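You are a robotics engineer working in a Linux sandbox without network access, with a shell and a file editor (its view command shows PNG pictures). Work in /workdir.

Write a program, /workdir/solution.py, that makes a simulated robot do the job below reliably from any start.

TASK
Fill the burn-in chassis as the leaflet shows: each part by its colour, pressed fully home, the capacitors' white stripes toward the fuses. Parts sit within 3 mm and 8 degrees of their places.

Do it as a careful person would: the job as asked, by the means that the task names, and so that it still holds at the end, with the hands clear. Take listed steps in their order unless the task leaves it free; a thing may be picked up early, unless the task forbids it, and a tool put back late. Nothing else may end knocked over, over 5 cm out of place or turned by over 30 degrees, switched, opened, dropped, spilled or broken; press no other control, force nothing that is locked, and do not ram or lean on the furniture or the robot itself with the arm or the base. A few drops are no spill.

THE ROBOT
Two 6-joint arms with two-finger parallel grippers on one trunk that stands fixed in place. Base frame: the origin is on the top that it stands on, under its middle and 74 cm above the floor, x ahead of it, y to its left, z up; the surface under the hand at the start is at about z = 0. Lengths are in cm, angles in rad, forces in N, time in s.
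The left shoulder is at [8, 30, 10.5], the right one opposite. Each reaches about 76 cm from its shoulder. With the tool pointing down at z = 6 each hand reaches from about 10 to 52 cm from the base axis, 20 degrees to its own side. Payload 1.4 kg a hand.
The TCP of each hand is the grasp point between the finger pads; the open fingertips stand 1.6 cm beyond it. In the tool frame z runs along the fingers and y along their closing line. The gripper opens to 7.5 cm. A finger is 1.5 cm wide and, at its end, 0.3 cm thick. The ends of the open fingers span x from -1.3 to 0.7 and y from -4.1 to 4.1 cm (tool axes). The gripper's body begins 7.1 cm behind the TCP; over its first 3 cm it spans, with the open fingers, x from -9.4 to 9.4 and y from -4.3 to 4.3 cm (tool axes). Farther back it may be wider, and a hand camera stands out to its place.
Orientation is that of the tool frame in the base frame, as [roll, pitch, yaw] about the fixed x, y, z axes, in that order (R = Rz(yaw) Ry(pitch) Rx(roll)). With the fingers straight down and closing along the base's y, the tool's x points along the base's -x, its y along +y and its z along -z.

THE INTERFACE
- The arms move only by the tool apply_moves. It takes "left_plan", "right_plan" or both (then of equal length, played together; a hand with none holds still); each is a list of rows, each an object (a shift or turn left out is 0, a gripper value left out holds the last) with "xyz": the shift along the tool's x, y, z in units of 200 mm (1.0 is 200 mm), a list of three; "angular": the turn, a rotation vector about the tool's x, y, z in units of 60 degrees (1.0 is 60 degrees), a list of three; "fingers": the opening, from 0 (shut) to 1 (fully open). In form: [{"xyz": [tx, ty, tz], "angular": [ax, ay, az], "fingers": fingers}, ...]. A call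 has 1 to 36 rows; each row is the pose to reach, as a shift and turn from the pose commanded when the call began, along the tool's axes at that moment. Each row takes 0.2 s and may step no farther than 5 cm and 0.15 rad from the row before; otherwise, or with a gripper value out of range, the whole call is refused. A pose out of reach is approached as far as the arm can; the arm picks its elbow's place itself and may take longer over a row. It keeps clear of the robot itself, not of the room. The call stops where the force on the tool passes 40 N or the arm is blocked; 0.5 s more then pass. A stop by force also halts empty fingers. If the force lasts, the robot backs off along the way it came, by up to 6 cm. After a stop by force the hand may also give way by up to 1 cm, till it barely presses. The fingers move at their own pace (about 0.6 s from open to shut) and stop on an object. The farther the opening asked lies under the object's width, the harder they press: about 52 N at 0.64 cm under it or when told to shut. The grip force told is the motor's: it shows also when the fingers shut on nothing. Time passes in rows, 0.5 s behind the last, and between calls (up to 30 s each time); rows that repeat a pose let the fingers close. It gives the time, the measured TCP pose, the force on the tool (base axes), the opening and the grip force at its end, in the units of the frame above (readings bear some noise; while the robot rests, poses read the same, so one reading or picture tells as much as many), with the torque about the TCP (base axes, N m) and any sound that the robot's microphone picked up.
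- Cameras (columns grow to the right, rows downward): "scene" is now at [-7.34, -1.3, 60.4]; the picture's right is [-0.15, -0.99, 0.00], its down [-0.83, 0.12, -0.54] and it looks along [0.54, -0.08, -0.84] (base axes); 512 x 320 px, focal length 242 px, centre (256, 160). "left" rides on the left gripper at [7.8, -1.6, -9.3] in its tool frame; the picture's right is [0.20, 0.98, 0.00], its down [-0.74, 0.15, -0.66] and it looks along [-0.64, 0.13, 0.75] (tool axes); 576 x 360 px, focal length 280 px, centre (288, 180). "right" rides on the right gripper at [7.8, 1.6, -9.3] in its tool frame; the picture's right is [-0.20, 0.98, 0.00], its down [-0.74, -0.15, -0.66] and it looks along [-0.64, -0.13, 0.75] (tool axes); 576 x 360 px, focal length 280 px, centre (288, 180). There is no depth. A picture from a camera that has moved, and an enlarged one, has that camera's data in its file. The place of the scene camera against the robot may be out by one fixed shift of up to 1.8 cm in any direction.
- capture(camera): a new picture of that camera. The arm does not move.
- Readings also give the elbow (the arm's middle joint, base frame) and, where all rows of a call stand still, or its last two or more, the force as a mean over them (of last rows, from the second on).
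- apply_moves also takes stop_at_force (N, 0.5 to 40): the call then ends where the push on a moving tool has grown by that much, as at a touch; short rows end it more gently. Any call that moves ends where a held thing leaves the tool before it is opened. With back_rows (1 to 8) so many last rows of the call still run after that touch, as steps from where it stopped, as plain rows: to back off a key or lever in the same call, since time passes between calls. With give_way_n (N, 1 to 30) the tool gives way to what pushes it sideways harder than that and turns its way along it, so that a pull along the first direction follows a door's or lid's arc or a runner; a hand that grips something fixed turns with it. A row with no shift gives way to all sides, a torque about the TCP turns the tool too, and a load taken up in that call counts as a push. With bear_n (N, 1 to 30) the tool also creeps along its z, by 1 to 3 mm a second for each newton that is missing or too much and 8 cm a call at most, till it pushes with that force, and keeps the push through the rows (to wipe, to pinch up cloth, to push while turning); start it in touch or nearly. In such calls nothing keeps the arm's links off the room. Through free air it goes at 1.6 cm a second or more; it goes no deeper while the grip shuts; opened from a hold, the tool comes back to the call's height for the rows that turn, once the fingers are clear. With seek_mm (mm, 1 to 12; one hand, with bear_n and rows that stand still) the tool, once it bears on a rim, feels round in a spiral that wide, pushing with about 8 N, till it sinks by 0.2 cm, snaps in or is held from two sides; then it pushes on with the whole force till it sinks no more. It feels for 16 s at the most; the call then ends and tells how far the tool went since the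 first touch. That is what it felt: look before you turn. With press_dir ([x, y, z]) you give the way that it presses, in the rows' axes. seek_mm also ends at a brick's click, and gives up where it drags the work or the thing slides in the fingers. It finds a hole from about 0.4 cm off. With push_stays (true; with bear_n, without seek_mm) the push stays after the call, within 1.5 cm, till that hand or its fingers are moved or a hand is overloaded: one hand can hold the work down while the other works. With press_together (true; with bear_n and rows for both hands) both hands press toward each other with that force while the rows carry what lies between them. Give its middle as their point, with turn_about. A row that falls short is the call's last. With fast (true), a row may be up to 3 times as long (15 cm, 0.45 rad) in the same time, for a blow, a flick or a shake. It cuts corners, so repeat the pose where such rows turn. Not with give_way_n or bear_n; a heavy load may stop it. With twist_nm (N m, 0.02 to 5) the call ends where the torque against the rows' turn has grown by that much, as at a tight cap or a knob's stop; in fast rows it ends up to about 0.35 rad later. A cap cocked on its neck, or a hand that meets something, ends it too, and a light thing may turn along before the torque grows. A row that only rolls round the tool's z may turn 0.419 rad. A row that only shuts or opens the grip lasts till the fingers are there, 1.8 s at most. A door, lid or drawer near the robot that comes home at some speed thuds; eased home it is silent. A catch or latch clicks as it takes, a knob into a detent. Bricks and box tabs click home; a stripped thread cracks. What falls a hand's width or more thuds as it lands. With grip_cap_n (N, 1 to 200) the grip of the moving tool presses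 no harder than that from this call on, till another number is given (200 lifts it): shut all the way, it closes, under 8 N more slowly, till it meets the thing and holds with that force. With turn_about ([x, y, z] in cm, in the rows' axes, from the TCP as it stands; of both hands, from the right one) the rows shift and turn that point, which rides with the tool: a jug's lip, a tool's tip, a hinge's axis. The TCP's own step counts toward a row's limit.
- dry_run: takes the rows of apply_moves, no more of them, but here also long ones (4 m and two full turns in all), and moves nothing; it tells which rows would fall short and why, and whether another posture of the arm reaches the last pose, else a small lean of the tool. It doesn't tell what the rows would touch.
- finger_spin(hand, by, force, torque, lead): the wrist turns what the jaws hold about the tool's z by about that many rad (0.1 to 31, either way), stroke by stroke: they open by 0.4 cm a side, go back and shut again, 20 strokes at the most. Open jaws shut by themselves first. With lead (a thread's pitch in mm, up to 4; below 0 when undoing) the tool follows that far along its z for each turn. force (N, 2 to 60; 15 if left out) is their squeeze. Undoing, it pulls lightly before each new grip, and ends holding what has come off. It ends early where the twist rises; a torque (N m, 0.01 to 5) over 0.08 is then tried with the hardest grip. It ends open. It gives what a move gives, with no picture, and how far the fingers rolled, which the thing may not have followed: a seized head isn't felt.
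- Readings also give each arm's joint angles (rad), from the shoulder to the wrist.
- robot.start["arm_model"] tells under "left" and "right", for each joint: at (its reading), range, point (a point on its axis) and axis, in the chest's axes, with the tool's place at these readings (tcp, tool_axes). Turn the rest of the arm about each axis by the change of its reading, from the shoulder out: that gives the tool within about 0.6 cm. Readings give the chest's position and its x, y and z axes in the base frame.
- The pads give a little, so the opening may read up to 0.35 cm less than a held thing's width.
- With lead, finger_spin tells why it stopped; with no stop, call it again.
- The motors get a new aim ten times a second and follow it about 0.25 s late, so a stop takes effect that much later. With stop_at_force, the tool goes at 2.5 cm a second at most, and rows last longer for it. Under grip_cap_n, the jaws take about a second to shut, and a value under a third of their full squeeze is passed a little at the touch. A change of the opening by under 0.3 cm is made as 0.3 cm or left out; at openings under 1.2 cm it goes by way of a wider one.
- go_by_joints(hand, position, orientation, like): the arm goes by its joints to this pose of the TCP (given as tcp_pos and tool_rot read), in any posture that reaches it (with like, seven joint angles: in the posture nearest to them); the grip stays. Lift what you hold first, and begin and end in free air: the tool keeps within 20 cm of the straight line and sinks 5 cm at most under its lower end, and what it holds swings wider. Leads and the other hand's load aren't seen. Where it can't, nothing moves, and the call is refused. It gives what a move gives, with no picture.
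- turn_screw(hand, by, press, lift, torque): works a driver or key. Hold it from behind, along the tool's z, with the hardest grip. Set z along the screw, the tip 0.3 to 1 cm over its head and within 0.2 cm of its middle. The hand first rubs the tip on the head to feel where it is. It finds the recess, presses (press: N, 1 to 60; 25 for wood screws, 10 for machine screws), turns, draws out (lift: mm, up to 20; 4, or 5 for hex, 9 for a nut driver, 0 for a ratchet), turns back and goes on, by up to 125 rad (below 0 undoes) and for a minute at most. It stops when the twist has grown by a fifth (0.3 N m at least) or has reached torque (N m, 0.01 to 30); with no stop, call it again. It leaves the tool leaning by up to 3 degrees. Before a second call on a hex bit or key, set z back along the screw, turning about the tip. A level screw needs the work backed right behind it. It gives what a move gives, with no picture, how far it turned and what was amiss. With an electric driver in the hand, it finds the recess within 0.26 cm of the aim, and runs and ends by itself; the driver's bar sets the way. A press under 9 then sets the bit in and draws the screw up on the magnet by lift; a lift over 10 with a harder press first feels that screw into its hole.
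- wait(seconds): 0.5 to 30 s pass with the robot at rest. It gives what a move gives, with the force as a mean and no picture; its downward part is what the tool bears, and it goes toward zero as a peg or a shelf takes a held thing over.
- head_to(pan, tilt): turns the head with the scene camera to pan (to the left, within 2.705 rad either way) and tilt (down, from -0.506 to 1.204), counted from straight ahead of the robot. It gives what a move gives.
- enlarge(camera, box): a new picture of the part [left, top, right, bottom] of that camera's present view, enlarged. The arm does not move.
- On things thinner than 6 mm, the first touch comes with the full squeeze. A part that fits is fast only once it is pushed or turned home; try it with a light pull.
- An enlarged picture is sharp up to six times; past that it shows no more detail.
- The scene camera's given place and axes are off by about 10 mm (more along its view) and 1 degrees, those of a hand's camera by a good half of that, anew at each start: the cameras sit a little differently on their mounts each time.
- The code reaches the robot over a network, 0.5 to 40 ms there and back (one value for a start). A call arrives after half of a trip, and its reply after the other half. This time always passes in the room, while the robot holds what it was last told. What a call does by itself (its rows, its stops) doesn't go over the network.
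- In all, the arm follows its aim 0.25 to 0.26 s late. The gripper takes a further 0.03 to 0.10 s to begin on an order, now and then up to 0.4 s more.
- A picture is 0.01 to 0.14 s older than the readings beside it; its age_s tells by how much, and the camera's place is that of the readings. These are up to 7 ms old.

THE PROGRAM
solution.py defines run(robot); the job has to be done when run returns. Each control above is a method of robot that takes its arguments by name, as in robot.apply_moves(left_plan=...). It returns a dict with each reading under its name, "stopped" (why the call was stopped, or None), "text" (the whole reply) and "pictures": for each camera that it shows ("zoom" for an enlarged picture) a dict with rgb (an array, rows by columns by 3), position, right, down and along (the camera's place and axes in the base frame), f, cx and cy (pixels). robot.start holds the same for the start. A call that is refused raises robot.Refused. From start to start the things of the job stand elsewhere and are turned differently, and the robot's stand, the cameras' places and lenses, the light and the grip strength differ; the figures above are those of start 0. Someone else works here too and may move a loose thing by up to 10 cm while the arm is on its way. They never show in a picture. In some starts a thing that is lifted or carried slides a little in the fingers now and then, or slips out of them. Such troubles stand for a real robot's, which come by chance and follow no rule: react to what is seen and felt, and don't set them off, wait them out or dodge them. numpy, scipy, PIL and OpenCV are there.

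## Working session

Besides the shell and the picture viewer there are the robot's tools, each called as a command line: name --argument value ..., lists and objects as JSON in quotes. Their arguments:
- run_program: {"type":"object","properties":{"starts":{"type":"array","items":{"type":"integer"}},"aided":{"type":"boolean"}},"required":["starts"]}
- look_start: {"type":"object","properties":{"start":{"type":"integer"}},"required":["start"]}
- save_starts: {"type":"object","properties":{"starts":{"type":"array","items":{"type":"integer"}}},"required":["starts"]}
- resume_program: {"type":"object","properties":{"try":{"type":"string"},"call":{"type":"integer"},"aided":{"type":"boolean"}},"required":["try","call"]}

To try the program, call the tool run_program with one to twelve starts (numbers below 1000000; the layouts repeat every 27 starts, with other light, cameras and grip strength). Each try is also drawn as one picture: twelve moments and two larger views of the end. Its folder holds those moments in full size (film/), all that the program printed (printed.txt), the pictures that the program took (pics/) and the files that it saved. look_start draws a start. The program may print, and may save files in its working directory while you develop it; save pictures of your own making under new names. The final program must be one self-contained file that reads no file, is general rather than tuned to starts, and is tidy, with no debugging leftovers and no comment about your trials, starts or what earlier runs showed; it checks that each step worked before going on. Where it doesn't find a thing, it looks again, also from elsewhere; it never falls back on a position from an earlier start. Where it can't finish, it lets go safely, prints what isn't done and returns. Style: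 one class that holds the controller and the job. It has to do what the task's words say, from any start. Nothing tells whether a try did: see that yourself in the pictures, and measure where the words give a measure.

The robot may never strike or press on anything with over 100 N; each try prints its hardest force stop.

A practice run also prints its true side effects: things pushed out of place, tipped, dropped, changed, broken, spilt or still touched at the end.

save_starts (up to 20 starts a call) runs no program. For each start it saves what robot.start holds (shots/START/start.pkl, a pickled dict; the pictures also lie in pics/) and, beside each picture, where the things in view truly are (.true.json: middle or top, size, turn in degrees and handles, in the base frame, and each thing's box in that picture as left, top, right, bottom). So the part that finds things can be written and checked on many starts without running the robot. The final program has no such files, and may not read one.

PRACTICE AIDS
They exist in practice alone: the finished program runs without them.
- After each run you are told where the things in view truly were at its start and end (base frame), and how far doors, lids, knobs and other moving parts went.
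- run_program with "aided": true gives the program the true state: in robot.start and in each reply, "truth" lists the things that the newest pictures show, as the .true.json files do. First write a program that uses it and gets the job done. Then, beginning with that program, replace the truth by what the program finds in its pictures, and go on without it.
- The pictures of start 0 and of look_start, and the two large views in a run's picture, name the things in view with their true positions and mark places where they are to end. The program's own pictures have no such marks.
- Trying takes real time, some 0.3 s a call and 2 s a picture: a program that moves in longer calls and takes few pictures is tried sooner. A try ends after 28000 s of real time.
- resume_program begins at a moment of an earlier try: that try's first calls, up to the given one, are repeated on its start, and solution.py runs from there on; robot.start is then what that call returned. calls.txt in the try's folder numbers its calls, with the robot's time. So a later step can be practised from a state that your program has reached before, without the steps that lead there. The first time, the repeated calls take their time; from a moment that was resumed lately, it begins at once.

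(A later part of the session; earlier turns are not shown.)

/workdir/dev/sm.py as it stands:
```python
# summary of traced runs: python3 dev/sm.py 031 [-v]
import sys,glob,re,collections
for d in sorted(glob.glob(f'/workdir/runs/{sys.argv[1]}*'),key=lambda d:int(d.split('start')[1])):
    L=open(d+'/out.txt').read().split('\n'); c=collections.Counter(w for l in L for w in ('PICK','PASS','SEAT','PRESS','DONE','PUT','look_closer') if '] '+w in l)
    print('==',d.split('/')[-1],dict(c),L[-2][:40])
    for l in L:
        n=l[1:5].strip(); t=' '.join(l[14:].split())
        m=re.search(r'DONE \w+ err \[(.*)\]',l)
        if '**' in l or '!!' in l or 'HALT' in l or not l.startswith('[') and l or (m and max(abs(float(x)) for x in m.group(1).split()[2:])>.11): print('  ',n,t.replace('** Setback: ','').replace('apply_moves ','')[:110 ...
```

run_program --starts '[27,3,5,8,13,16,23,25]' --aided true

```text
start 27: the program ran to its end; ended at 1801 s after 1300 calls; force stops 2, the hardest at 41 N; side effects: none; picture: runs/031_start27/film.png
truly, at the start (base frame, cm): blue plug-in capacitor middle [41.9, 12.6, 2.1], turned 155.0 degrees; brown plug-in capacitor middle [42.6, 25.7, 2.1], turned 135.0 degrees; brown plug-in capacitor middle [43.1, -26.2, 2.1], turned 7.0 degrees; blue plug-in capacitor middle [43.0, -36.1, 2.1], turned 147.0 degrees; orange plug-in relay middle [38.5, 13.0, 3.6], turned -90.0 degrees; orange plug-in relay middle [51.0, 20.1, 2.1], turned -89.0 degrees; orange plug-in relay middle [38.5, -25.0, 3.6], turned -90.0 degrees; red shorting link middle [53.5, -37.7, 1.2], turned 73.0 degrees; red shorting link middle [30.5, -31.5, 3.1], turned -90.0 degrees; yellow blade fuse middle [30.5, -25.0, 3.1], turned -90.0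 degrees; blue blade fuse middle [32.0, 9.8, 2.0], turned -179.0 degrees; yellow blade fuse middle [31.3, 26.7, 1.3], turned -123.0 degrees; blue blade fuse middle [26.9, 21.0, 1.3], turned 152.0 degrees; burn-in chassis middle [37.5, -6.0, 2.5], turned -90.0 degrees; burn-in kit board middle [36.5, -6.0, 1.3], turned -90.0 degrees; burn-in leaflet middle [63.5, -13.0, 13.3], turned -90.0 degrees
truly, at the end (base frame, cm): blue plug-in capacitor middle [42.8, -11.4, 5.8], turned -90.0 degrees; brown plug-in capacitor middle [42.8, -0.6, 5.8], turned -90.0 degrees; brown plug-in capacitor middle [42.8, -6.0, 5.8], turned -90.0 degrees; blue plug-in capacitor middle [42.7, 4.8, 5.8], turned -90.0 degrees; orange plug-in relay middle [37.3, 2.1, 5.2], turned -90.0 degrees; orange plug-in relay middle [37.3, -8.7, 5.2], turned 90.0 degrees; orange plug-in relay middle [37.3, -3.3, 5.2], turned -91.0 degrees; red shorting link middle [37.3, -16.8, 4.7], turned -89.0 degrees; red shorting link middle [42.7, -16.8, 4.7], turned 89.0 degrees; yellow blade fuse middle [30.5, -25.0, 3.1], turned -90.0 degrees; blue blade fuse middle [32.0, 9.8, 2.0], turned -180.0 degrees; yellow blade fuse middle [31.4, 26.6, 1.3], turned -123.0 degrees; blue blade fuse middle [26.9, 21.0, 1.3], turned 152.0 degrees; burn-in chassis middle [37.5, -6.0, 2.5], turned -90.0 degrees; burn-in kit board middle [36.5, -6.0, 1.3], turned -90.0 degrees

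start 3: the program ran to its end; ended at 1776 s after 1300 calls; force stops 2, the hardest at 40 N; side effects: none; picture: runs/031_start3/film.png
truly, at the start (base frame, cm): blue plug-in capacitor middle [56.4, 9.2, 1.3], turned 3.0 degrees; brown plug-in capacitor middle [41.9, 15.0, 2.0], turned -13.0 degrees; brown plug-in capacitor middle [46.5, -30.0, 4.2], turned 0.0 degrees; blue plug-in capacitor middle [40.4, -43.4, 2.1], turned -135.0 degrees; orange plug-in relay middle [50.2, -0.5, 2.1], turned -91.0 degrees; orange plug-in relay middle [32.3, 20.6, 2.1], turned -58.0 degrees; orange plug-in relay middle [38.5, -30.0, 3.6], turned -90.0 degrees; red shorting link middle [45.5, -40.7, 1.4], turned -139.0 degrees; red shorting link middle [30.5, -36.5, 3.1], turned -90.0 degrees; yellow blade fuse middle [30.5, -30.0, 3.1], turned -90.0 degrees; blue blade fuse middle [30.5, 8.0, 3.1], turned -90.0 degrees; yellow blade fuse middle [30.5, 14.5, 3.1], turned -90.0 degrees; blue blade fuse middle [25.0, 8.0, 3.1], turned -90.0 degrees; burn-in chassis middle [37.5, -11.0, 2.5], turned -90.0 degrees; burn-in kit board middle [36.5, -11.0, 1.3], turned -90.0 degrees; burn-in leaflet middle [63.5, -18.0, 13.3], turned -90.0 degrees
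truly, at the end (base frame, cm): blue plug-in capacitor middle [42.8, -16.4, 5.8], turned -90.0 degrees; brown plug-in capacitor middle [42.8, -11.0, 5.8], turned -90.0 degrees; brown plug-in capacitor middle [42.8, -5.6, 5.8], turned -90.0 degrees; blue plug-in capacitor middle [42.8, -0.2, 5.8], turned -90.0 degrees; orange plug-in relay middle [50.2, -0.5, 2.1], turned -91.0 degrees; orange plug-in relay middle [37.3, -8.3, 5.2], turned -90.0 degrees; orange plug-in relay middle [37.4, -2.9, 5.2], turned -91.0 degrees; red shorting link middle [37.3, -21.8, 4.7], turned 90.0 degrees; red shorting link middle [42.7, -21.8, 4.7], turned -91.0 degrees; yellow blade fuse middle [30.5, -30.0, 3.1], turned -90.0 degrees; blue blade fuse middle [30.5, 8.0, 3.1], turned -90.0 degrees; yellow blade fuse middle [16.5, -7.0, 0.5], turned -49.0 degrees; blue blade fuse middle [25.0, 8.0, 3.1], turned -90.0 degrees; burn-in chassis middle [37.5, -11.0, 2.5], turned -90.0 degrees; burn-in kit board middle [36.5, -11.0, 1.3], turned -90.0 degrees; burn-in leaflet middle [63.5, -18.0, 13.3], turned -90.0 degrees

start 5: the program ran to its end; ended at 1868 s after 1300 calls; force stops 0; side effects: none; picture: runs/031_start5/film.png
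truly, at the start (base frame, cm): blue plug-in capacitor middle [50.3, -0.9, 2.1], turned -117.0 degrees; brown plug-in capacitor middle [51.6, 7.0, 2.1], turned -156.0 degrees; brown plug-in capacitor middle [49.9, -35.0, 2.0], turned 170.0 degrees; blue plug-in capacitor middle [41.4, -39.7, 2.0], turned -176.0 degrees; orange plug-in relay middle [38.5, 3.0, 3.6], turned -90.0 degrees; orange plug-in relay middle [38.4, 14.8, 2.1], turned -143.0 degrees; orange plug-in relay middle [38.5, -35.0, 3.6], turned -90.0 degrees; red shorting link middle [46.2, -49.0, 1.4], turned -55.0 degrees; red shorting link middle [34.8, -39.6, 1.4], turned 73.0 degrees; yellow blade fuse middle [30.5, -35.0, 3.1], turned -90.0 degrees; blue blade fuse middle [30.5, 3.0, 3.1], turned -90.0 degrees; yellow blade fuse middle [30.0, 16.8, 1.3], turned -106.0 degrees; blue blade fuse middle [20.0, 3.6, 1.1], turned -145.0 degrees; burn-in chassis middle [37.5, -16.0, 2.5], turned -90.0 degrees; burn-in kit board middle [36.5, -16.0, 1.3], turned -90.0 degrees; burn-in leaflet middle [63.5, -23.0, 13.3], turned -90.0 degrees
truly, at the end (base frame, cm): blue plug-in capacitor middle [42.7, -21.4, 5.8], turned -90.0 degrees; brown plug-in capacitor middle [42.7, -10.6, 5.8], turned -90.0 degrees; brown plug-in capacitor middle [42.7, -16.0, 5.8], turned -90.0 degrees; blue plug-in capacitor middle [42.7, -5.2, 5.8], turned -90.0 degrees; orange plug-in relay middle [37.3, -13.3, 5.2], turned -90.0 degrees; orange plug-in relay middle [37.3, -18.7, 5.2], turned 90.0 degrees; orange plug-in relay middle [37.3, -7.9, 5.2], turned -90.0 degrees; red shorting link middle [42.7, -26.8, 4.7], turned -91.0 degrees; red shorting link middle [34.8, -39.6, 1.4], turned 73.0 degrees; yellow blade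 fuse middle [30.5, -35.0, 3.1], turned -90.0 degrees; blue blade fuse middle [30.5, 3.0, 3.1], turned -90.0 degrees; yellow blade fuse middle [30.0, 16.7, 1.3], turned -106.0 degrees; blue blade fuse middle [19.8, 3.6, 1.1], turned -146.0 degrees; burn-in chassis middle [37.5, -16.0, 2.5], turned -90.0 degrees; burn-in kit board middle [36.5, -16.0, 1.3], turned -90.0 degrees; burn-in leaflet middle [63.5, -23.0, 13.3], turned -90.0 degrees

start 8: the program ran to its end; ended at 1529 s after 1303 calls; force stops 0; side effects: burn capacitor0 is still touched; picture: runs/031_start8/film.png
truly, at the start (base frame, cm): blue plug-in capacitor middle [49.4, 5.5, 2.1], turned -161.0 degrees; brown plug-in capacitor middle [60.9, 10.1, 1.3], turned -37.0 degrees; brown plug-in capacitor middle [44.4, -37.8, 2.0], turned -90.0 degrees; blue plug-in capacitor middle [41.8, -41.7, 2.0], turned 165.0 degrees; orange plug-in relay middle [50.3, -2.5, 2.1], turned -73.0 degrees; orange plug-in relay middle [45.8, 19.4, 2.1], turned -26.0 degrees; orange plug-in relay middle [37.6, -31.9, 3.3], turned 12.0 degrees; red shorting link middle [50.9, -45.2, 1.4], turned -65.0 degrees; red shorting link middle [30.5, -41.5, 3.1], turned -90.0 degrees; yellow blade fuse middle [30.5, -35.0, 3.1], turned -90.0 degrees; blue blade fuse middle [30.2, 14.2, 1.3], turned -7.0 degrees; yellow blade fuse middle [30.7, 19.0, 1.3], turned -112.0 degrees; blue blade fuse middle [21.4, 7.9, 1.3], turned 43.0 degrees; burn-in chassis middle [37.5, -16.0, 2.5], turned -90.0 degrees; burn-in kit board middle [36.5, -16.0, 1.3], turned -90.0 degrees; burn-in leaflet middle [63.5, -23.0, 13.3], turned -90.0 degrees
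truly, at the end (base frame, cm): blue plug-in capacitor middle [29.5, -4.8, 14.7], turned 150.0 degrees; brown plug-in capacitor middle [11.6, -26.7, 1.3], turned 17.0 degrees; brown plug-in capacitor middle [43.4, -37.8, 2.0], turned 89.0 degrees; blue plug-in capacitor middle [42.7, -5.2, 5.8], turned -90.0 degrees; orange plug-in relay middle [50.3, -2.5, 2.1], turned -73.0 degrees; orange plug-in relay middle [37.6, -31.7, 3.1], turned 0.0 degrees; red shorting link middle [50.9, -45.2, 1.4], turned -65.0 degrees; red shorting link middle [30.5, -41.5, 3.1], turned -90.0 degrees; yellow blade fuse middle [30.5, -35.0, 3.1], turned -90.0 degrees; blue blade fuse middle [30.2, 14.1, 1.3], turned -7.0 degrees; yellow blade fuse middle [30.8, 18.9, 1.3], turned -113.0 degrees; blue blade fuse middle [21.3, 8.0, 1.3], turned 43.0 degrees; burn-in chassis middle [37.5, -16.0, 2.5], turned -90.0 degrees; burn-in kit board middle [36.5, -16.0, 1.3], turned -90.0 degrees; burn-in leaflet middle [63.5, -23.0, 13.3], turned -90.0 degrees

start 13: the program ran to its end; ended at 1665 s after 1300 calls; force stops 1, the hardest at 40 N; side effects: burn relay6 is still touched; picture: runs/031_start13/film.png
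truly, at the start (base frame, cm): blue plug-in capacitor middle [55.2, 12.8, 1.3], turned 104.0 degrees; brown plug-in capacitor middle [50.6, 28.3, 2.1], turned 151.0 degrees; brown plug-in capacitor middle [49.6, -14.6, 2.1], turned 107.0 degrees; blue plug-in capacitor middle [41.6, -27.3, 2.0], turned 133.0 degrees; orange plug-in relay middle [50.3, 6.7, 2.1], turned -103.0 degrees; orange plug-in relay middle [43.3, 26.7, 2.1], turned -32.0 degrees; orange plug-in relay middle [38.5, -25.0, 3.6], turned -90.0 degrees; red shorting link middle [39.7, -36.6, 1.4], turned 12.0 degrees; red shorting link middle [30.5, -31.5, 3.1], turned -90.0 degrees; yellow blade fuse middle [30.5, -25.0, 3.1], turned -90.0 degrees; blue blade fuse middle [30.5, 13.0, 3.1], turned -90.0 degrees; yellow blade fuse middle [27.0, 19.1, 1.3], turned -143.0 degrees; blue blade fuse middle [21.7, 10.2, 1.3], turned 120.0 degrees; burn-in chassis middle [37.5, -6.0, 2.5], turned -90.0 degrees; burn-in kit board middle [36.5, -6.0, 1.3], turned -90.0 degrees; burn-in leaflet middle [63.5, -13.0, 13.3], turned -90.0 degrees
truly, at the end (base frame, cm): blue plug-in capacitor middle [44.9, -14.1, 5.8], turned -108.0 degrees; brown plug-in capacitor middle [45.6, -3.2, 4.8], turned -18.0 degrees; brown plug-in capacitor middle [51.2, -16.7, 2.0], turned -68.0 degrees; orange plug-in relay middle [52.1, 6.8, 2.1], turned -64.0 degrees; orange plug-in relay middle [29.8, -15.1, 11.3], turned 95.0 degrees; red shorting link middle [39.7, -36.7, 1.4], turned 12.0 degrees; red shorting link middle [30.5, -31.6, 3.1], turned -90.0 degrees; yellow blade fuse middle [30.5, -25.1, 3.1], turned -90.0 degrees; yellow blade fuse middle [27.1, 19.0, 1.3], turned -143.0 degrees; blue blade fuse middle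 [21.7, 10.1, 1.3], turned 120.0 degrees; burn-in kit board middle [36.5, -6.1, 1.3], turned -90.0 degrees; burn-in chassis middle [41.6, -7.3, 2.5], turned -108.0 degrees; burn-in leaflet middle [63.6, -13.0, 13.3], turned -90.0 degrees

start 16: the program ran to its end; ended at 1773 s after 1300 calls; force stops 0; side effects: burn fuse9 is still touched; picture: runs/031_start16/film.png
truly, at the start (base frame, cm): blue plug-in capacitor middle [45.9, -5.0, 2.0], turned 90.0 degrees; brown plug-in capacitor middle [45.8, 4.0, 2.0], turned -108.0 degrees; brown plug-in capacitor middle [41.5, -40.0, 4.2], turned 0.0 degrees; blue plug-in capacitor middle [38.9, -55.7, 2.1], turned 73.0 degrees; orange plug-in relay middle [30.4, 0.2, 2.6], turned -78.0 degrees; orange plug-in relay middle [37.0, 13.5, 2.1], turned 158.0 degrees; orange plug-in relay middle [44.7, -23.8, 2.1], turned 11.0 degrees; red shorting link middle [38.3, -46.4, 1.4], turned -5.0 degrees; red shorting link middle [25.5, -46.5, 3.1], turned -90.0 degrees; yellow blade fuse middle [25.5, -40.0, 3.1], turned -90.0 degrees; blue blade fuse middle [25.7, -5.3, 3.1], turned 98.0 degrees; yellow blade fuse middle [25.5, 4.5, 3.1], turned -90.0 degrees; blue blade fuse middle [16.6, -1.0, 1.3], turned -163.0 degrees
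truly, at the end (base frame, cm): blue plug-in capacitor middle [37.6, -10.2, 5.8], turned -90.0 degrees; brown plug-in capacitor middle [37.7, -21.0, 5.8], turned -90.0 degrees; brown plug-in capacitor middle [37.6, -15.6, 5.8], turned -90.0 degrees; blue plug-in capacitor middle [37.7, -26.4, 5.8], turned -90.0 degrees; orange plug-in relay middle [32.3, -18.3, 5.2], turned -89.0 degrees; orange plug-in relay middle [32.3, -12.9, 5.2], turned 90.0 degrees; orange plug-in relay middle [32.3, -23.7, 5.2], turned 90.0 degrees; red shorting link middle [38.2, -46.4, 1.4], turned -5.0 degrees; red shorting link middle [37.7, -31.8, 4.7], turned 90.0 degrees; yellow blade fuse middle [27.1, -21.1, 6.0], turned 92.0 degrees; blue blade fuse middle [27.1, -15.6, 4.7], turned 90.0 degrees; yellow blade fuse middle [18.0, -16.5, 1.3], turned -137.0 degrees; blue blade fuse middle [16.6, -1.1, 1.3], turned -162.0 degrees; burn-in chassis middle [32.5, -21.0, 2.5], turned -90.0 degrees; burn-in kit board middle [31.5, -21.0, 1.3], turned -90.0 degrees; burn-in leaflet middle [58.5, -28.0, 13.3], turned -90.0 degrees

start 23: the program ran to its end; ended at 1830 s after 1311 calls; force stops 1, the hardest at 46 N; side effects: burn relay5 is still touched; picture: runs/031_start23/film.png
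truly, at the start (base frame, cm): blue plug-in capacitor middle [36.3, -2.1, 2.0], turned 180.0 degrees; brown plug-in capacitor middle [36.5, 3.2, 2.1], turned 180.0 degrees; brown plug-in capacitor middle [44.7, -35.7, 2.1], turned 20.0 degrees; blue plug-in capacitor middle [44.6, -45.8, 2.0], turned -10.0 degrees; orange plug-in relay middle [44.8, -9.1, 2.1], turned -18.0 degrees; orange plug-in relay middle [36.3, 10.5, 2.1], turned 115.0 degrees; orange plug-in relay middle [33.5, -40.0, 3.6], turned -90.0 degrees; red shorting link middle [45.8, -51.4, 1.4], turned -67.0 degrees; blue blade fuse middle [26.5, 0.4, 2.4], turned 0.0 degrees; yellow blade fuse middle [16.2, 6.7, 1.3], turned -144.0 degrees; blue blade fuse middle [11.1, -1.9, 0.5], turned 28.0 degrees; burn-in chassis middle [32.5, -21.0, 2.5], turned -90.0 degrees; burn-in kit board middle [31.5, -21.0, 1.3], turned -90.0 degrees; burn-in leaflet middle [59.0, -32.4, 13.3], turned -90.0 degrees
truly, at the end (base frame, cm): blue plug-in capacitor middle [36.5, -2.0, 2.1], turned 177.0 degrees; brown plug-in capacitor middle [18.1, -20.8, 2.1], turned 139.0 degrees; brown plug-in capacitor middle [37.7, -15.7, 5.8], turned -90.0 degrees; blue plug-in capacitor middle [37.8, -10.3, 5.9], turned -90.0 degrees; orange plug-in relay middle [44.9, -9.2, 2.1], turned -20.0 degrees; orange plug-in relay middle [26.4, -0.1, 14.9], turned -2.0 degrees; orange plug-in relay middle [34.6, -17.1, 5.5], turned 180.0 degrees; red shorting link middle [25.5, -46.5, 3.1], turned -90.0 degrees; yellow blade fuse middle [25.5, -40.0, 3.1], turned -90.0 degrees; blue blade fuse middle [26.5, 0.5, 2.3], turned 0.0 degrees; yellow blade fuse middle [16.3, 6.6, 1.3], turned -143.0 degrees; blue blade fuse middle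 [11.1, -1.9, 0.5], turned 28.0 degrees; burn-in chassis middle [32.5, -21.1, 2.5], turned -90.0 degrees; burn-in kit board middle [31.5, -21.0, 1.3], turned -90.0 degrees; burn-in leaflet middle [59.0, -32.4, 13.3], turned -90.0 degrees

start 25: the program ran to its end; ended at 1741 s after 1301 calls; force stops 7, the hardest at 49 N; side effects: burn fuse12 is still touched; picture: runs/031_start25/film.png
truly, at the start (base frame, cm): blue plug-in capacitor middle [45.1, -2.7, 2.1], turned -169.0 degrees; brown plug-in capacitor middle [40.2, 10.8, 3.8], turned 8.0 degrees; brown plug-in capacitor middle [44.6, -28.0, 2.0], turned -173.0 degrees; blue plug-in capacitor middle [37.8, -37.3, 2.2], turned 126.0 degrees; orange plug-in relay middle [33.5, 8.0, 3.6], turned -90.0 degrees; orange plug-in relay middle [33.5, 22.2, 2.1], turned -100.0 degrees; orange plug-in relay middle [30.3, -32.1, 2.5], turned -40.0 degrees; red shorting link middle [45.6, -36.6, 1.4], turned -108.0 degrees; red shorting link middle [31.7, -45.9, 1.4], turned 77.0 degrees; yellow blade fuse middle [25.5, -30.0, 3.1], turned -90.0 degrees; blue blade fuse middle [25.5, 8.0, 3.1], turned -90.0 degrees; yellow blade fuse middle [25.5, 14.5, 3.1], turned -90.0 degrees; blue blade fuse middle [15.2, 8.7, 1.2], turned -59.0 degrees; burn-in leaflet middle [58.9, -20.2, 13.3], turned -91.0 degrees; burn-in chassis middle [32.5, -11.0, 2.5], turned -90.0 degrees; burn-in kit board middle [31.5, -11.0, 1.3], turned -90.0 degrees
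truly, at the end (base frame, cm): blue plug-in capacitor middle [37.7, -0.2, 5.9], turned -90.0 degrees; brown plug-in capacitor middle [37.7, -5.6, 5.8], turned -90.0 degrees; brown plug-in capacitor middle [37.7, -11.0, 5.8], turned -90.0 degrees; blue plug-in capacitor middle [37.7, -16.4, 5.8], turned -90.0 degrees; orange plug-in relay middle [32.3, -2.9, 5.2], turned -90.0 degrees; orange plug-in relay middle [32.3, -8.3, 5.2], turned -90.0 degrees; orange plug-in relay middle [32.3, -13.7, 5.2], turned 90.0 degrees; red shorting link middle [37.7, -21.8, 4.7], turned 91.0 degrees; red shorting link middle [32.3, -21.8, 4.7], turned 90.0 degrees; yellow blade fuse middle [27.1, -11.0, 4.8], turned -90.0 degrees; blue blade fuse middle [27.1, -5.6, 4.7], turned -90.0 degrees; yellow blade fuse middle [18.0, -10.6, 1.3], turned 173.0 degrees; blue blade fuse middle [27.1, -16.2, 6.5], turned -92.0 degrees; burn-in chassis middle [32.5, -11.0, 2.5], turned -90.0 degrees; burn-in kit board middle [31.5, -11.0, 1.3], turned -90.0 degrees; burn-in leaflet middle [58.9, -20.2, 13.3], turned -91.0 degrees
```

```bash
cd /workdir; python3 dev/sm.py 031
```

```text
== 031_start3 {'PICK': 20, 'PASS': 6, 'SEAT': 12, 'PRESS': 36, 'DONE': 35, 'look_closer': 36, 'PUT': 1} [1300 1775.9] cpu 96
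   451 a part is no longer where it was
   480 !! stopped in row 7 (left hand): the force on the tool passed its limit at 40 N (the readings are from after t
   486 a part is no longer where it was
   515 !! stopped in row 7 (right hand): the force on the tool passed its limit at 40 N (the readings are from after 
   542 a part is no longer where it was
   627 no part for K3 is found within reach
   714 no part for K3 is found within reach
   761 the part does not lie as it seemed to
   850 the fingers did not get round the part
   889 the fingers did not get round the part
   929 the fingers did not get round the part
   968 the fingers did not get round the part
   1007 the fingers did not get round the part
   1131 a part is no longer where it was
   1164 a part is no longer where it was
   1221 the sockets are not seen
   1252 the sockets are not seen
   1261 the sockets are not seen
   1273 the sockets are not seen
   1300 HALT
== 031_start5 {'PICK': 21, 'PASS': 14, 'SEAT': 8, 'PRESS': 22, 'DONE': 22, 'look_closer': 57} [1300 1867.1] cpu 133
   82 the fingers did not get round the part
   117 the fingers did not get round the part
   265 the fingers did not get round the part
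   292 the part looks different from each side
   317 a part is no longer where it was
   358 the part does not lie as it seemed to
   518 no part for C3 is found within reach
   558 the fingers did not close on the part
   581 the part does not lie as it seemed to
   619 the fingers did not close on the part
   670 the part is not seen in the fingers
   674 the part is not seen in the fingers
   678 the part is not seen in the fingers
   850 a part is no longer where it was
   937 a part is no longer where it was
   1122 no part for J2 is found within reach
   1152 the part does not lie as it seemed to
   1184 the part does not lie as it seemed to
   1265 no part for J2 is found within reach
   1300 HALT
== 031_start8 {'PICK': 28, 'PASS': 12, 'SEAT': 5, 'PRESS': 2, 'DONE': 1, 'PUT': 3} [1300 1528.6] cpu 119
   77 a part is no longer where it was
   147 !! stopped in row 7 (left hand): the held thing left the tool; the commanded pose is now the measured one []
   148 stopped in row 7 (left hand): the held thing left the tool; the commanded pose is now the measured one
   183 the fingers did not get round the part
   363 the pins do not find their holes
   507 the pins do not find their holes
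   651 the pins do not find their holes
   794 the pins do not find their holes
   810 !! stopped in row 22 (left hand): the arm was blocked (arm near the other arm); the commanded pose is now the 
   811 stopped in row 22 (left hand): the arm was blocked (arm near the other arm); the commanded pose is now the mea
   819 !! None ['left hand out of reach, approached as far as the arm can: row 22 (row 22: the arm would meet the oth
   820 the arm fell short
   829 !! None ['left hand out of reach, approached as far as the arm can: row 22 (row 22: the arm would meet the oth
   830 the arm fell short
   831 !! None ['left hand out of reach, approached as far as the arm can: row 1 (row 1: the arm would meet the other
   831 it found no way there; nothing moved
   847 the fingers did not get round the part
   864 the fingers did not get round the part
   895 the fingers did not get round the part
   910 the fingers did not get round the part
   925 the fingers did not get round the part
   940 the fingers did not get round the part
   965 the fingers did not get round the part
   974 !! None ['left hand out of reach, approached as far as the arm can: row 22 (row 22: the arm would meet the oth
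   975 the arm fell short
   976 !! None ['left hand out of reach, approached as far as the arm can: row 2 (row 2: the arm would meet the other
   977 the arm fell short
   985 !! None ['left hand out of reach, approached as far as the arm can: row 22 (row 22: the arm would meet the oth
   986 the arm fell short
   995 !! None ['left hand out of reach, approached as far as the arm can: row 22 (row 22: the arm would meet the oth
   996 the arm fell short
   1013 the fingers did not get round the part
   1022 !! None ['left hand out of reach, approached as far as the arm can: row 22 (row 22: the arm would meet the oth
   1022 it found no way there; nothing moved
   1023 !! None ['left hand out of reach, approached as far as the arm can: row 1 (row 1: the arm would meet the other
   1023 it found no way there; nothing moved
   1031 !! None ['left hand out of reach, approached as far as the arm can: row 22 (row 22: the arm would meet the oth
   1032 the arm fell short
   1033 !! None ['left hand out of reach, approached as far as the arm can: row 1 (row 1: the arm would meet the other
   1034 the arm fell short
   1064 the fingers did not get round the part
   1081 the fingers did not get round the part
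   1097 the fingers did not get round the part
   1112 the fingers did not get round the part
   1137 the fingers did not get round the part
   1154 the fingers did not get round the part
   1163 !! stopped in row 23 (left hand): the arm was blocked (arm near the other arm); the commanded pose is now the 
   1164 stopped in row 23 (left hand): the arm was blocked (arm near the other arm); the commanded pose is now the mea
   1180 the fingers did not get round the part
   1197 the fingers did not get round the part
   1209 !! None ["left hand out of reach, approached as far as the arm can: row 1 (row 1: the arm would meet the robot
   1210 the arm fell short
   1226 the fingers did not get round the part
   1247 the fingers did not get round the part
   1264 the fingers did not get round the part
   1295 the fingers did not get round the part
   1300 HALT
== 031_start13 {'PICK': 34, 'PASS': 13, 'SEAT': 7, 'PRESS': 6, 'look_closer': 9, 'DONE': 1, 'PUT': 2} [1300 1665.0] cpu 173
   82 the fingers did not get round the part
   100 the fingers did not get round the part
   140 the part cannot be seated with this grip
   184 !! stopped in row 3 (right hand): the force on the tool passed its limit at 40 N (the readings are from after 
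   185 stopped in row 3 (right hand): the force on the tool passed its limit at 40 N (the readings are from after the
   185 the pose is out of reach
   224 the sockets are not seen
   252 the part does not go home
   267 a part is no longer where it was
   284 the fingers did not get round the part
   304 the fingers did not get round the part
   331 the fingers did not get round the part
   349 the fingers did not get round the part
   366 the fingers did not get round the part
   383 the fingers did not get round the part
   400 the fingers did not get round the part
   481 the fingers did not close on the part
   498 the fingers did not get round the part
   515 the fingers did not get round the part
   533 the fingers did not close on the part
   560 the fingers did not get round the part
   578 the fingers did not get round the part
   595 the fingers did not get round the part
   613 the fingers did not get round the part
   633 the fingers did not get round the part
   650 the fingers did not get round the part
   669 the fingers did not get round the part
   686 the fingers did not get round the part
   722 the fingers did not get round the part
   739 the fingers did not get round the part
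   756 the fingers did not get round the part
   773 the fingers did not get round the part
   798 a part is no longer where it was
   881 the part does not stand in its socket
   900 the fingers did not get round the part
   917 the fingers did not get round the part
   934 the fingers did not get round the part
   951 the fingers did not get round the part
   968 the fingers did not get round the part
   985 the fingers did not get round the part
   1159 the pose is out of reach
   1175 the part does not stand in its socket
   1240 the part does not stand in its socket
   1264 the fingers did not get round the part
   1265 !! None ['left hand out of reach, approached as far as the arm can: row 5 (row 5: joint 6 at its end (1 is at 
   1266 the arm fell short
   1300 HALT
== 031_start16 {'PICK': 13, 'PASS': 9, 'SEAT': 14, 'PRESS': 25, 'DONE': 21, 'look_closer': 54, 'PUT': 1} [1300 1772.5] cpu 91
   503 the fingers did not get round the part
   753 no part for J2 is found within reach
   762 the sockets are not seen
   772 the sockets are not seen
   822 the part does not lie as it seemed to
   871 the part does not lie as it seemed to
   960 no part for J2 is found within reach
   969 the sockets are not seen
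   979 the sockets are not seen
   1067 no part for J2 is found within reach
   1115 the sockets are not seen
   1124 the sockets are not seen
   1133 the sockets are not seen
   1142 the sockets are not seen
   1300 HALT
== 031_start23 {'PICK': 27, 'PASS': 11, 'SEAT': 4, 'PRESS': 26, 'DONE': 24, 'PUT': 1, 'look_closer': 43} [1300 1829.7] cpu 159
   83 the fingers did not close on the part
   93 the part does not lie as it seemed to
   109 the fingers did not get round the part
   126 the fingers did not get round the part
   191 !! stopped in row 7 (left hand): the force on the tool passed its limit at 46 N (the readings are from after t
   216 the fingers did not get round the part
   232 the fingers did not get round the part
   249 the fingers did not get round the part
   266 the fingers did not get round the part
   304 the fingers did not get round the part
   333 the fingers did not get round the part
   374 the fingers did not close on the part
   454 the part does not stand in its socket
   556 DONE C1 err [ 0.06 -0.06 -0.16]
   557 !! None ['left hand out of reach, approached as far as the arm can: row 15 (row 15: the arm would meet the oth
   558 the arm fell short
   559 !! None ['left hand out of reach, approached as far as the arm can: row 1 (row 1: the arm would meet the other
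   560 the arm fell short
   580 !! None ['left hand out of reach, approached as far as the arm can: row 21 (row 21: the arm would meet the oth
   581 the arm fell short
   582 !! None ['left hand out of reach, approached as far as the arm can: row 1 (row 1: the arm would meet the other
   582 it found no way there; nothing moved
   602 !! None ['left hand out of reach, approached as far as the arm can: row 21 (row 21: the arm would meet the oth
   603 the arm fell short
   604 !! None ['left hand out of reach, approached as far as the arm can: row 1 (row 1: the arm would meet the other
   604 it found no way there; nothing moved
   624 !! None ['left hand out of reach, approached as far as the arm can: row 20 (row 20: the arm would meet the oth
   625 the arm fell short
   626 !! None ['left hand out of reach, approached as far as the arm can: row 1 (row 1: the arm would meet the other
   626 it found no way there; nothing moved
   660 a part is no longer where it was
   683 a part is no longer where it was
   715 the part does not lie as it seemed to
   802 no part for C4 is found within reach
   823 !! None ['left hand out of reach, approached as far as the arm can: row 21 (row 21: the arm would meet the oth
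   823 it found no way there; nothing moved
   824 !! None ['left hand out of reach, approached as far as the arm can: row 1 (row 1: the arm would meet the other
   824 it found no way there; nothing moved
   844 !! None ['left hand out of reach, approached as far as the arm can: row 20 (row 20: the arm would meet the oth
   844 it found no way there; nothing moved
   845 !! None ['left hand out of reach, approached as far as the arm can: row 1 (row 1: the arm would meet the other
   845 it found no way there; nothing moved
   865 !! None ['left hand out of reach, approached as far as the arm can: row 21 (row 21: the arm would meet the oth
   865 it found no way there; nothing moved
   866 !! None ['left hand out of reach, approached as far as the arm can: row 1 (row 1: the arm would meet the other
   866 it found no way there; nothing moved
   886 !! None ['left hand out of reach, approached as far as the arm can: row 21 (row 21: the arm would meet the oth
   886 it found no way there; nothing moved
   887 !! None ['left hand out of reach, approached as far as the arm can: row 1 (row 1: the arm would meet the other
   887 it found no way there; nothing moved
   984 no part for C4 is found within reach
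   1110 the part does not stand in its socket
   1142 the fingers did not get round the part
   1171 the fingers did not get round the part
   1200 the fingers did not get round the part
   1246 the fingers did not get round the part
   1290 the fingers did not get round the part
   1300 HALT
== 031_start25 {'PICK': 14, 'PASS': 22, 'SEAT': 21, 'PRESS': 17, 'DONE': 16, 'PUT': 3} [1300 1741.2] cpu 74
   509 the fingers did not get round the part
   524 the fingers did not get round the part
   539 the fingers did not get round the part
   627 the fingers did not close on the part
   629 !! stopped in row 9 (left hand): the force on the tool passed its limit at 44 N (the readings are from after t
   630 stopped in row 9 (left hand): the force on the tool passed its limit at 44 N (the readings are from after the 
   634 !! stopped in row 5 (left hand): the force on the tool passed its limit at 49 N (the readings are from after t
   635 stopped in row 5 (left hand): the force on the tool passed its limit at 49 N (the readings are from after the 
   637 !! stopped in row 6 (left hand): the force on the tool passed its limit at 45 N (the readings are from after t
   638 stopped in row 6 (left hand): the force on the tool passed its limit at 45 N (the readings are from after the 
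   639 !! None ['right hand out of reach, approached as far as the arm can: row 11 (row 11: joint 6 at its end (1 is 
   640 the arm fell short
   642 !! stopped in row 7 (left hand): the force on the tool passed its limit at 49 N (the readings are from after t
   643 stopped in row 7 (left hand): the force on the tool passed its limit at 49 N (the readings are from after the 
   645 !! stopped in row 6 (left hand): the force on the tool passed its limit at 45 N (the readings are from after t
   646 stopped in row 6 (left hand): the force on the tool passed its limit at 45 N (the readings are from after the 
   650 !! None ['right hand out of reach, approached as far as the arm can: row 4 (row 4: joint 6 at its end (1 is at
   650 it found no way there; nothing moved
   652 !! stopped in row 11 (left hand): the force on the tool passed its limit at 48 N (the readings are from after 
   653 stopped in row 11 (left hand): the force on the tool passed its limit at 48 N (the readings are from after the
   655 !! stopped in row 8 (left hand): the force on the tool passed its limit at 48 N (the readings are from after t
   656 stopped in row 8 (left hand): the force on the tool passed its limit at 48 N (the readings are from after the 
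   656 the pose is out of reach
   657 !! None ['right hand out of reach, approached as far as the arm can: row 3 (row 3: joint 6 at its end (1 is at
   658 the arm fell short
   660 !! stopped in row 10 (left hand): the arm was blocked; the commanded pose is now the measured one []
   661 stopped in row 10 (left hand): the arm was blocked; the commanded pose is now the measured one
   673 the sockets are not seen
   678 the sockets are not seen
   683 the sockets are not seen
   688 the sockets are not seen
   726 !! None ['right hand out of reach, approached as far as the arm can: row 1 (row 1: joint 4 at its end (1 is at
   727 the arm fell short
   727 the pose is out of reach
   864 the part is not seen in the other hand
   968 the sockets are not seen
   977 the sockets are not seen
   989 the sockets are not seen
   998 the sockets are not seen
   1114 the pins do not find their holes
   1235 the part is not seen in the fingers
   1242 the part is not seen in the other hand
   1300 HALT
== 031_start27 {'PICK': 16, 'PASS': 19, 'SEAT': 12, 'PRESS': 24, 'DONE': 22, 'look_closer': 25} [1300 1801.3] cpu 94
   233 the part cannot be seated with this grip
   322 no grip was found that seats the part
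   434 the part cannot be seated with this grip
   653 the fingers did not get round the part
   680 !! stopped in row 7 (left hand): the force on the tool passed its limit at 41 N (the readings are from after t
   753 the part does not stand in its socket
   840 !! stopped in row 7 (right hand): the force on the tool passed its limit at 40 N (the readings are from after 
   952 no part for J2 is found within reach
   1000 the part does not lie as it seemed to
   1018 the part does not stand in its socket
   1058 a part is no longer where it was
   1091 a part is no longer where it was
   1167 the fingers did not get round the part
   1237 the fingers did not close on the part
   1298 the part does not lie as it seemed to
   1300 HALT
```

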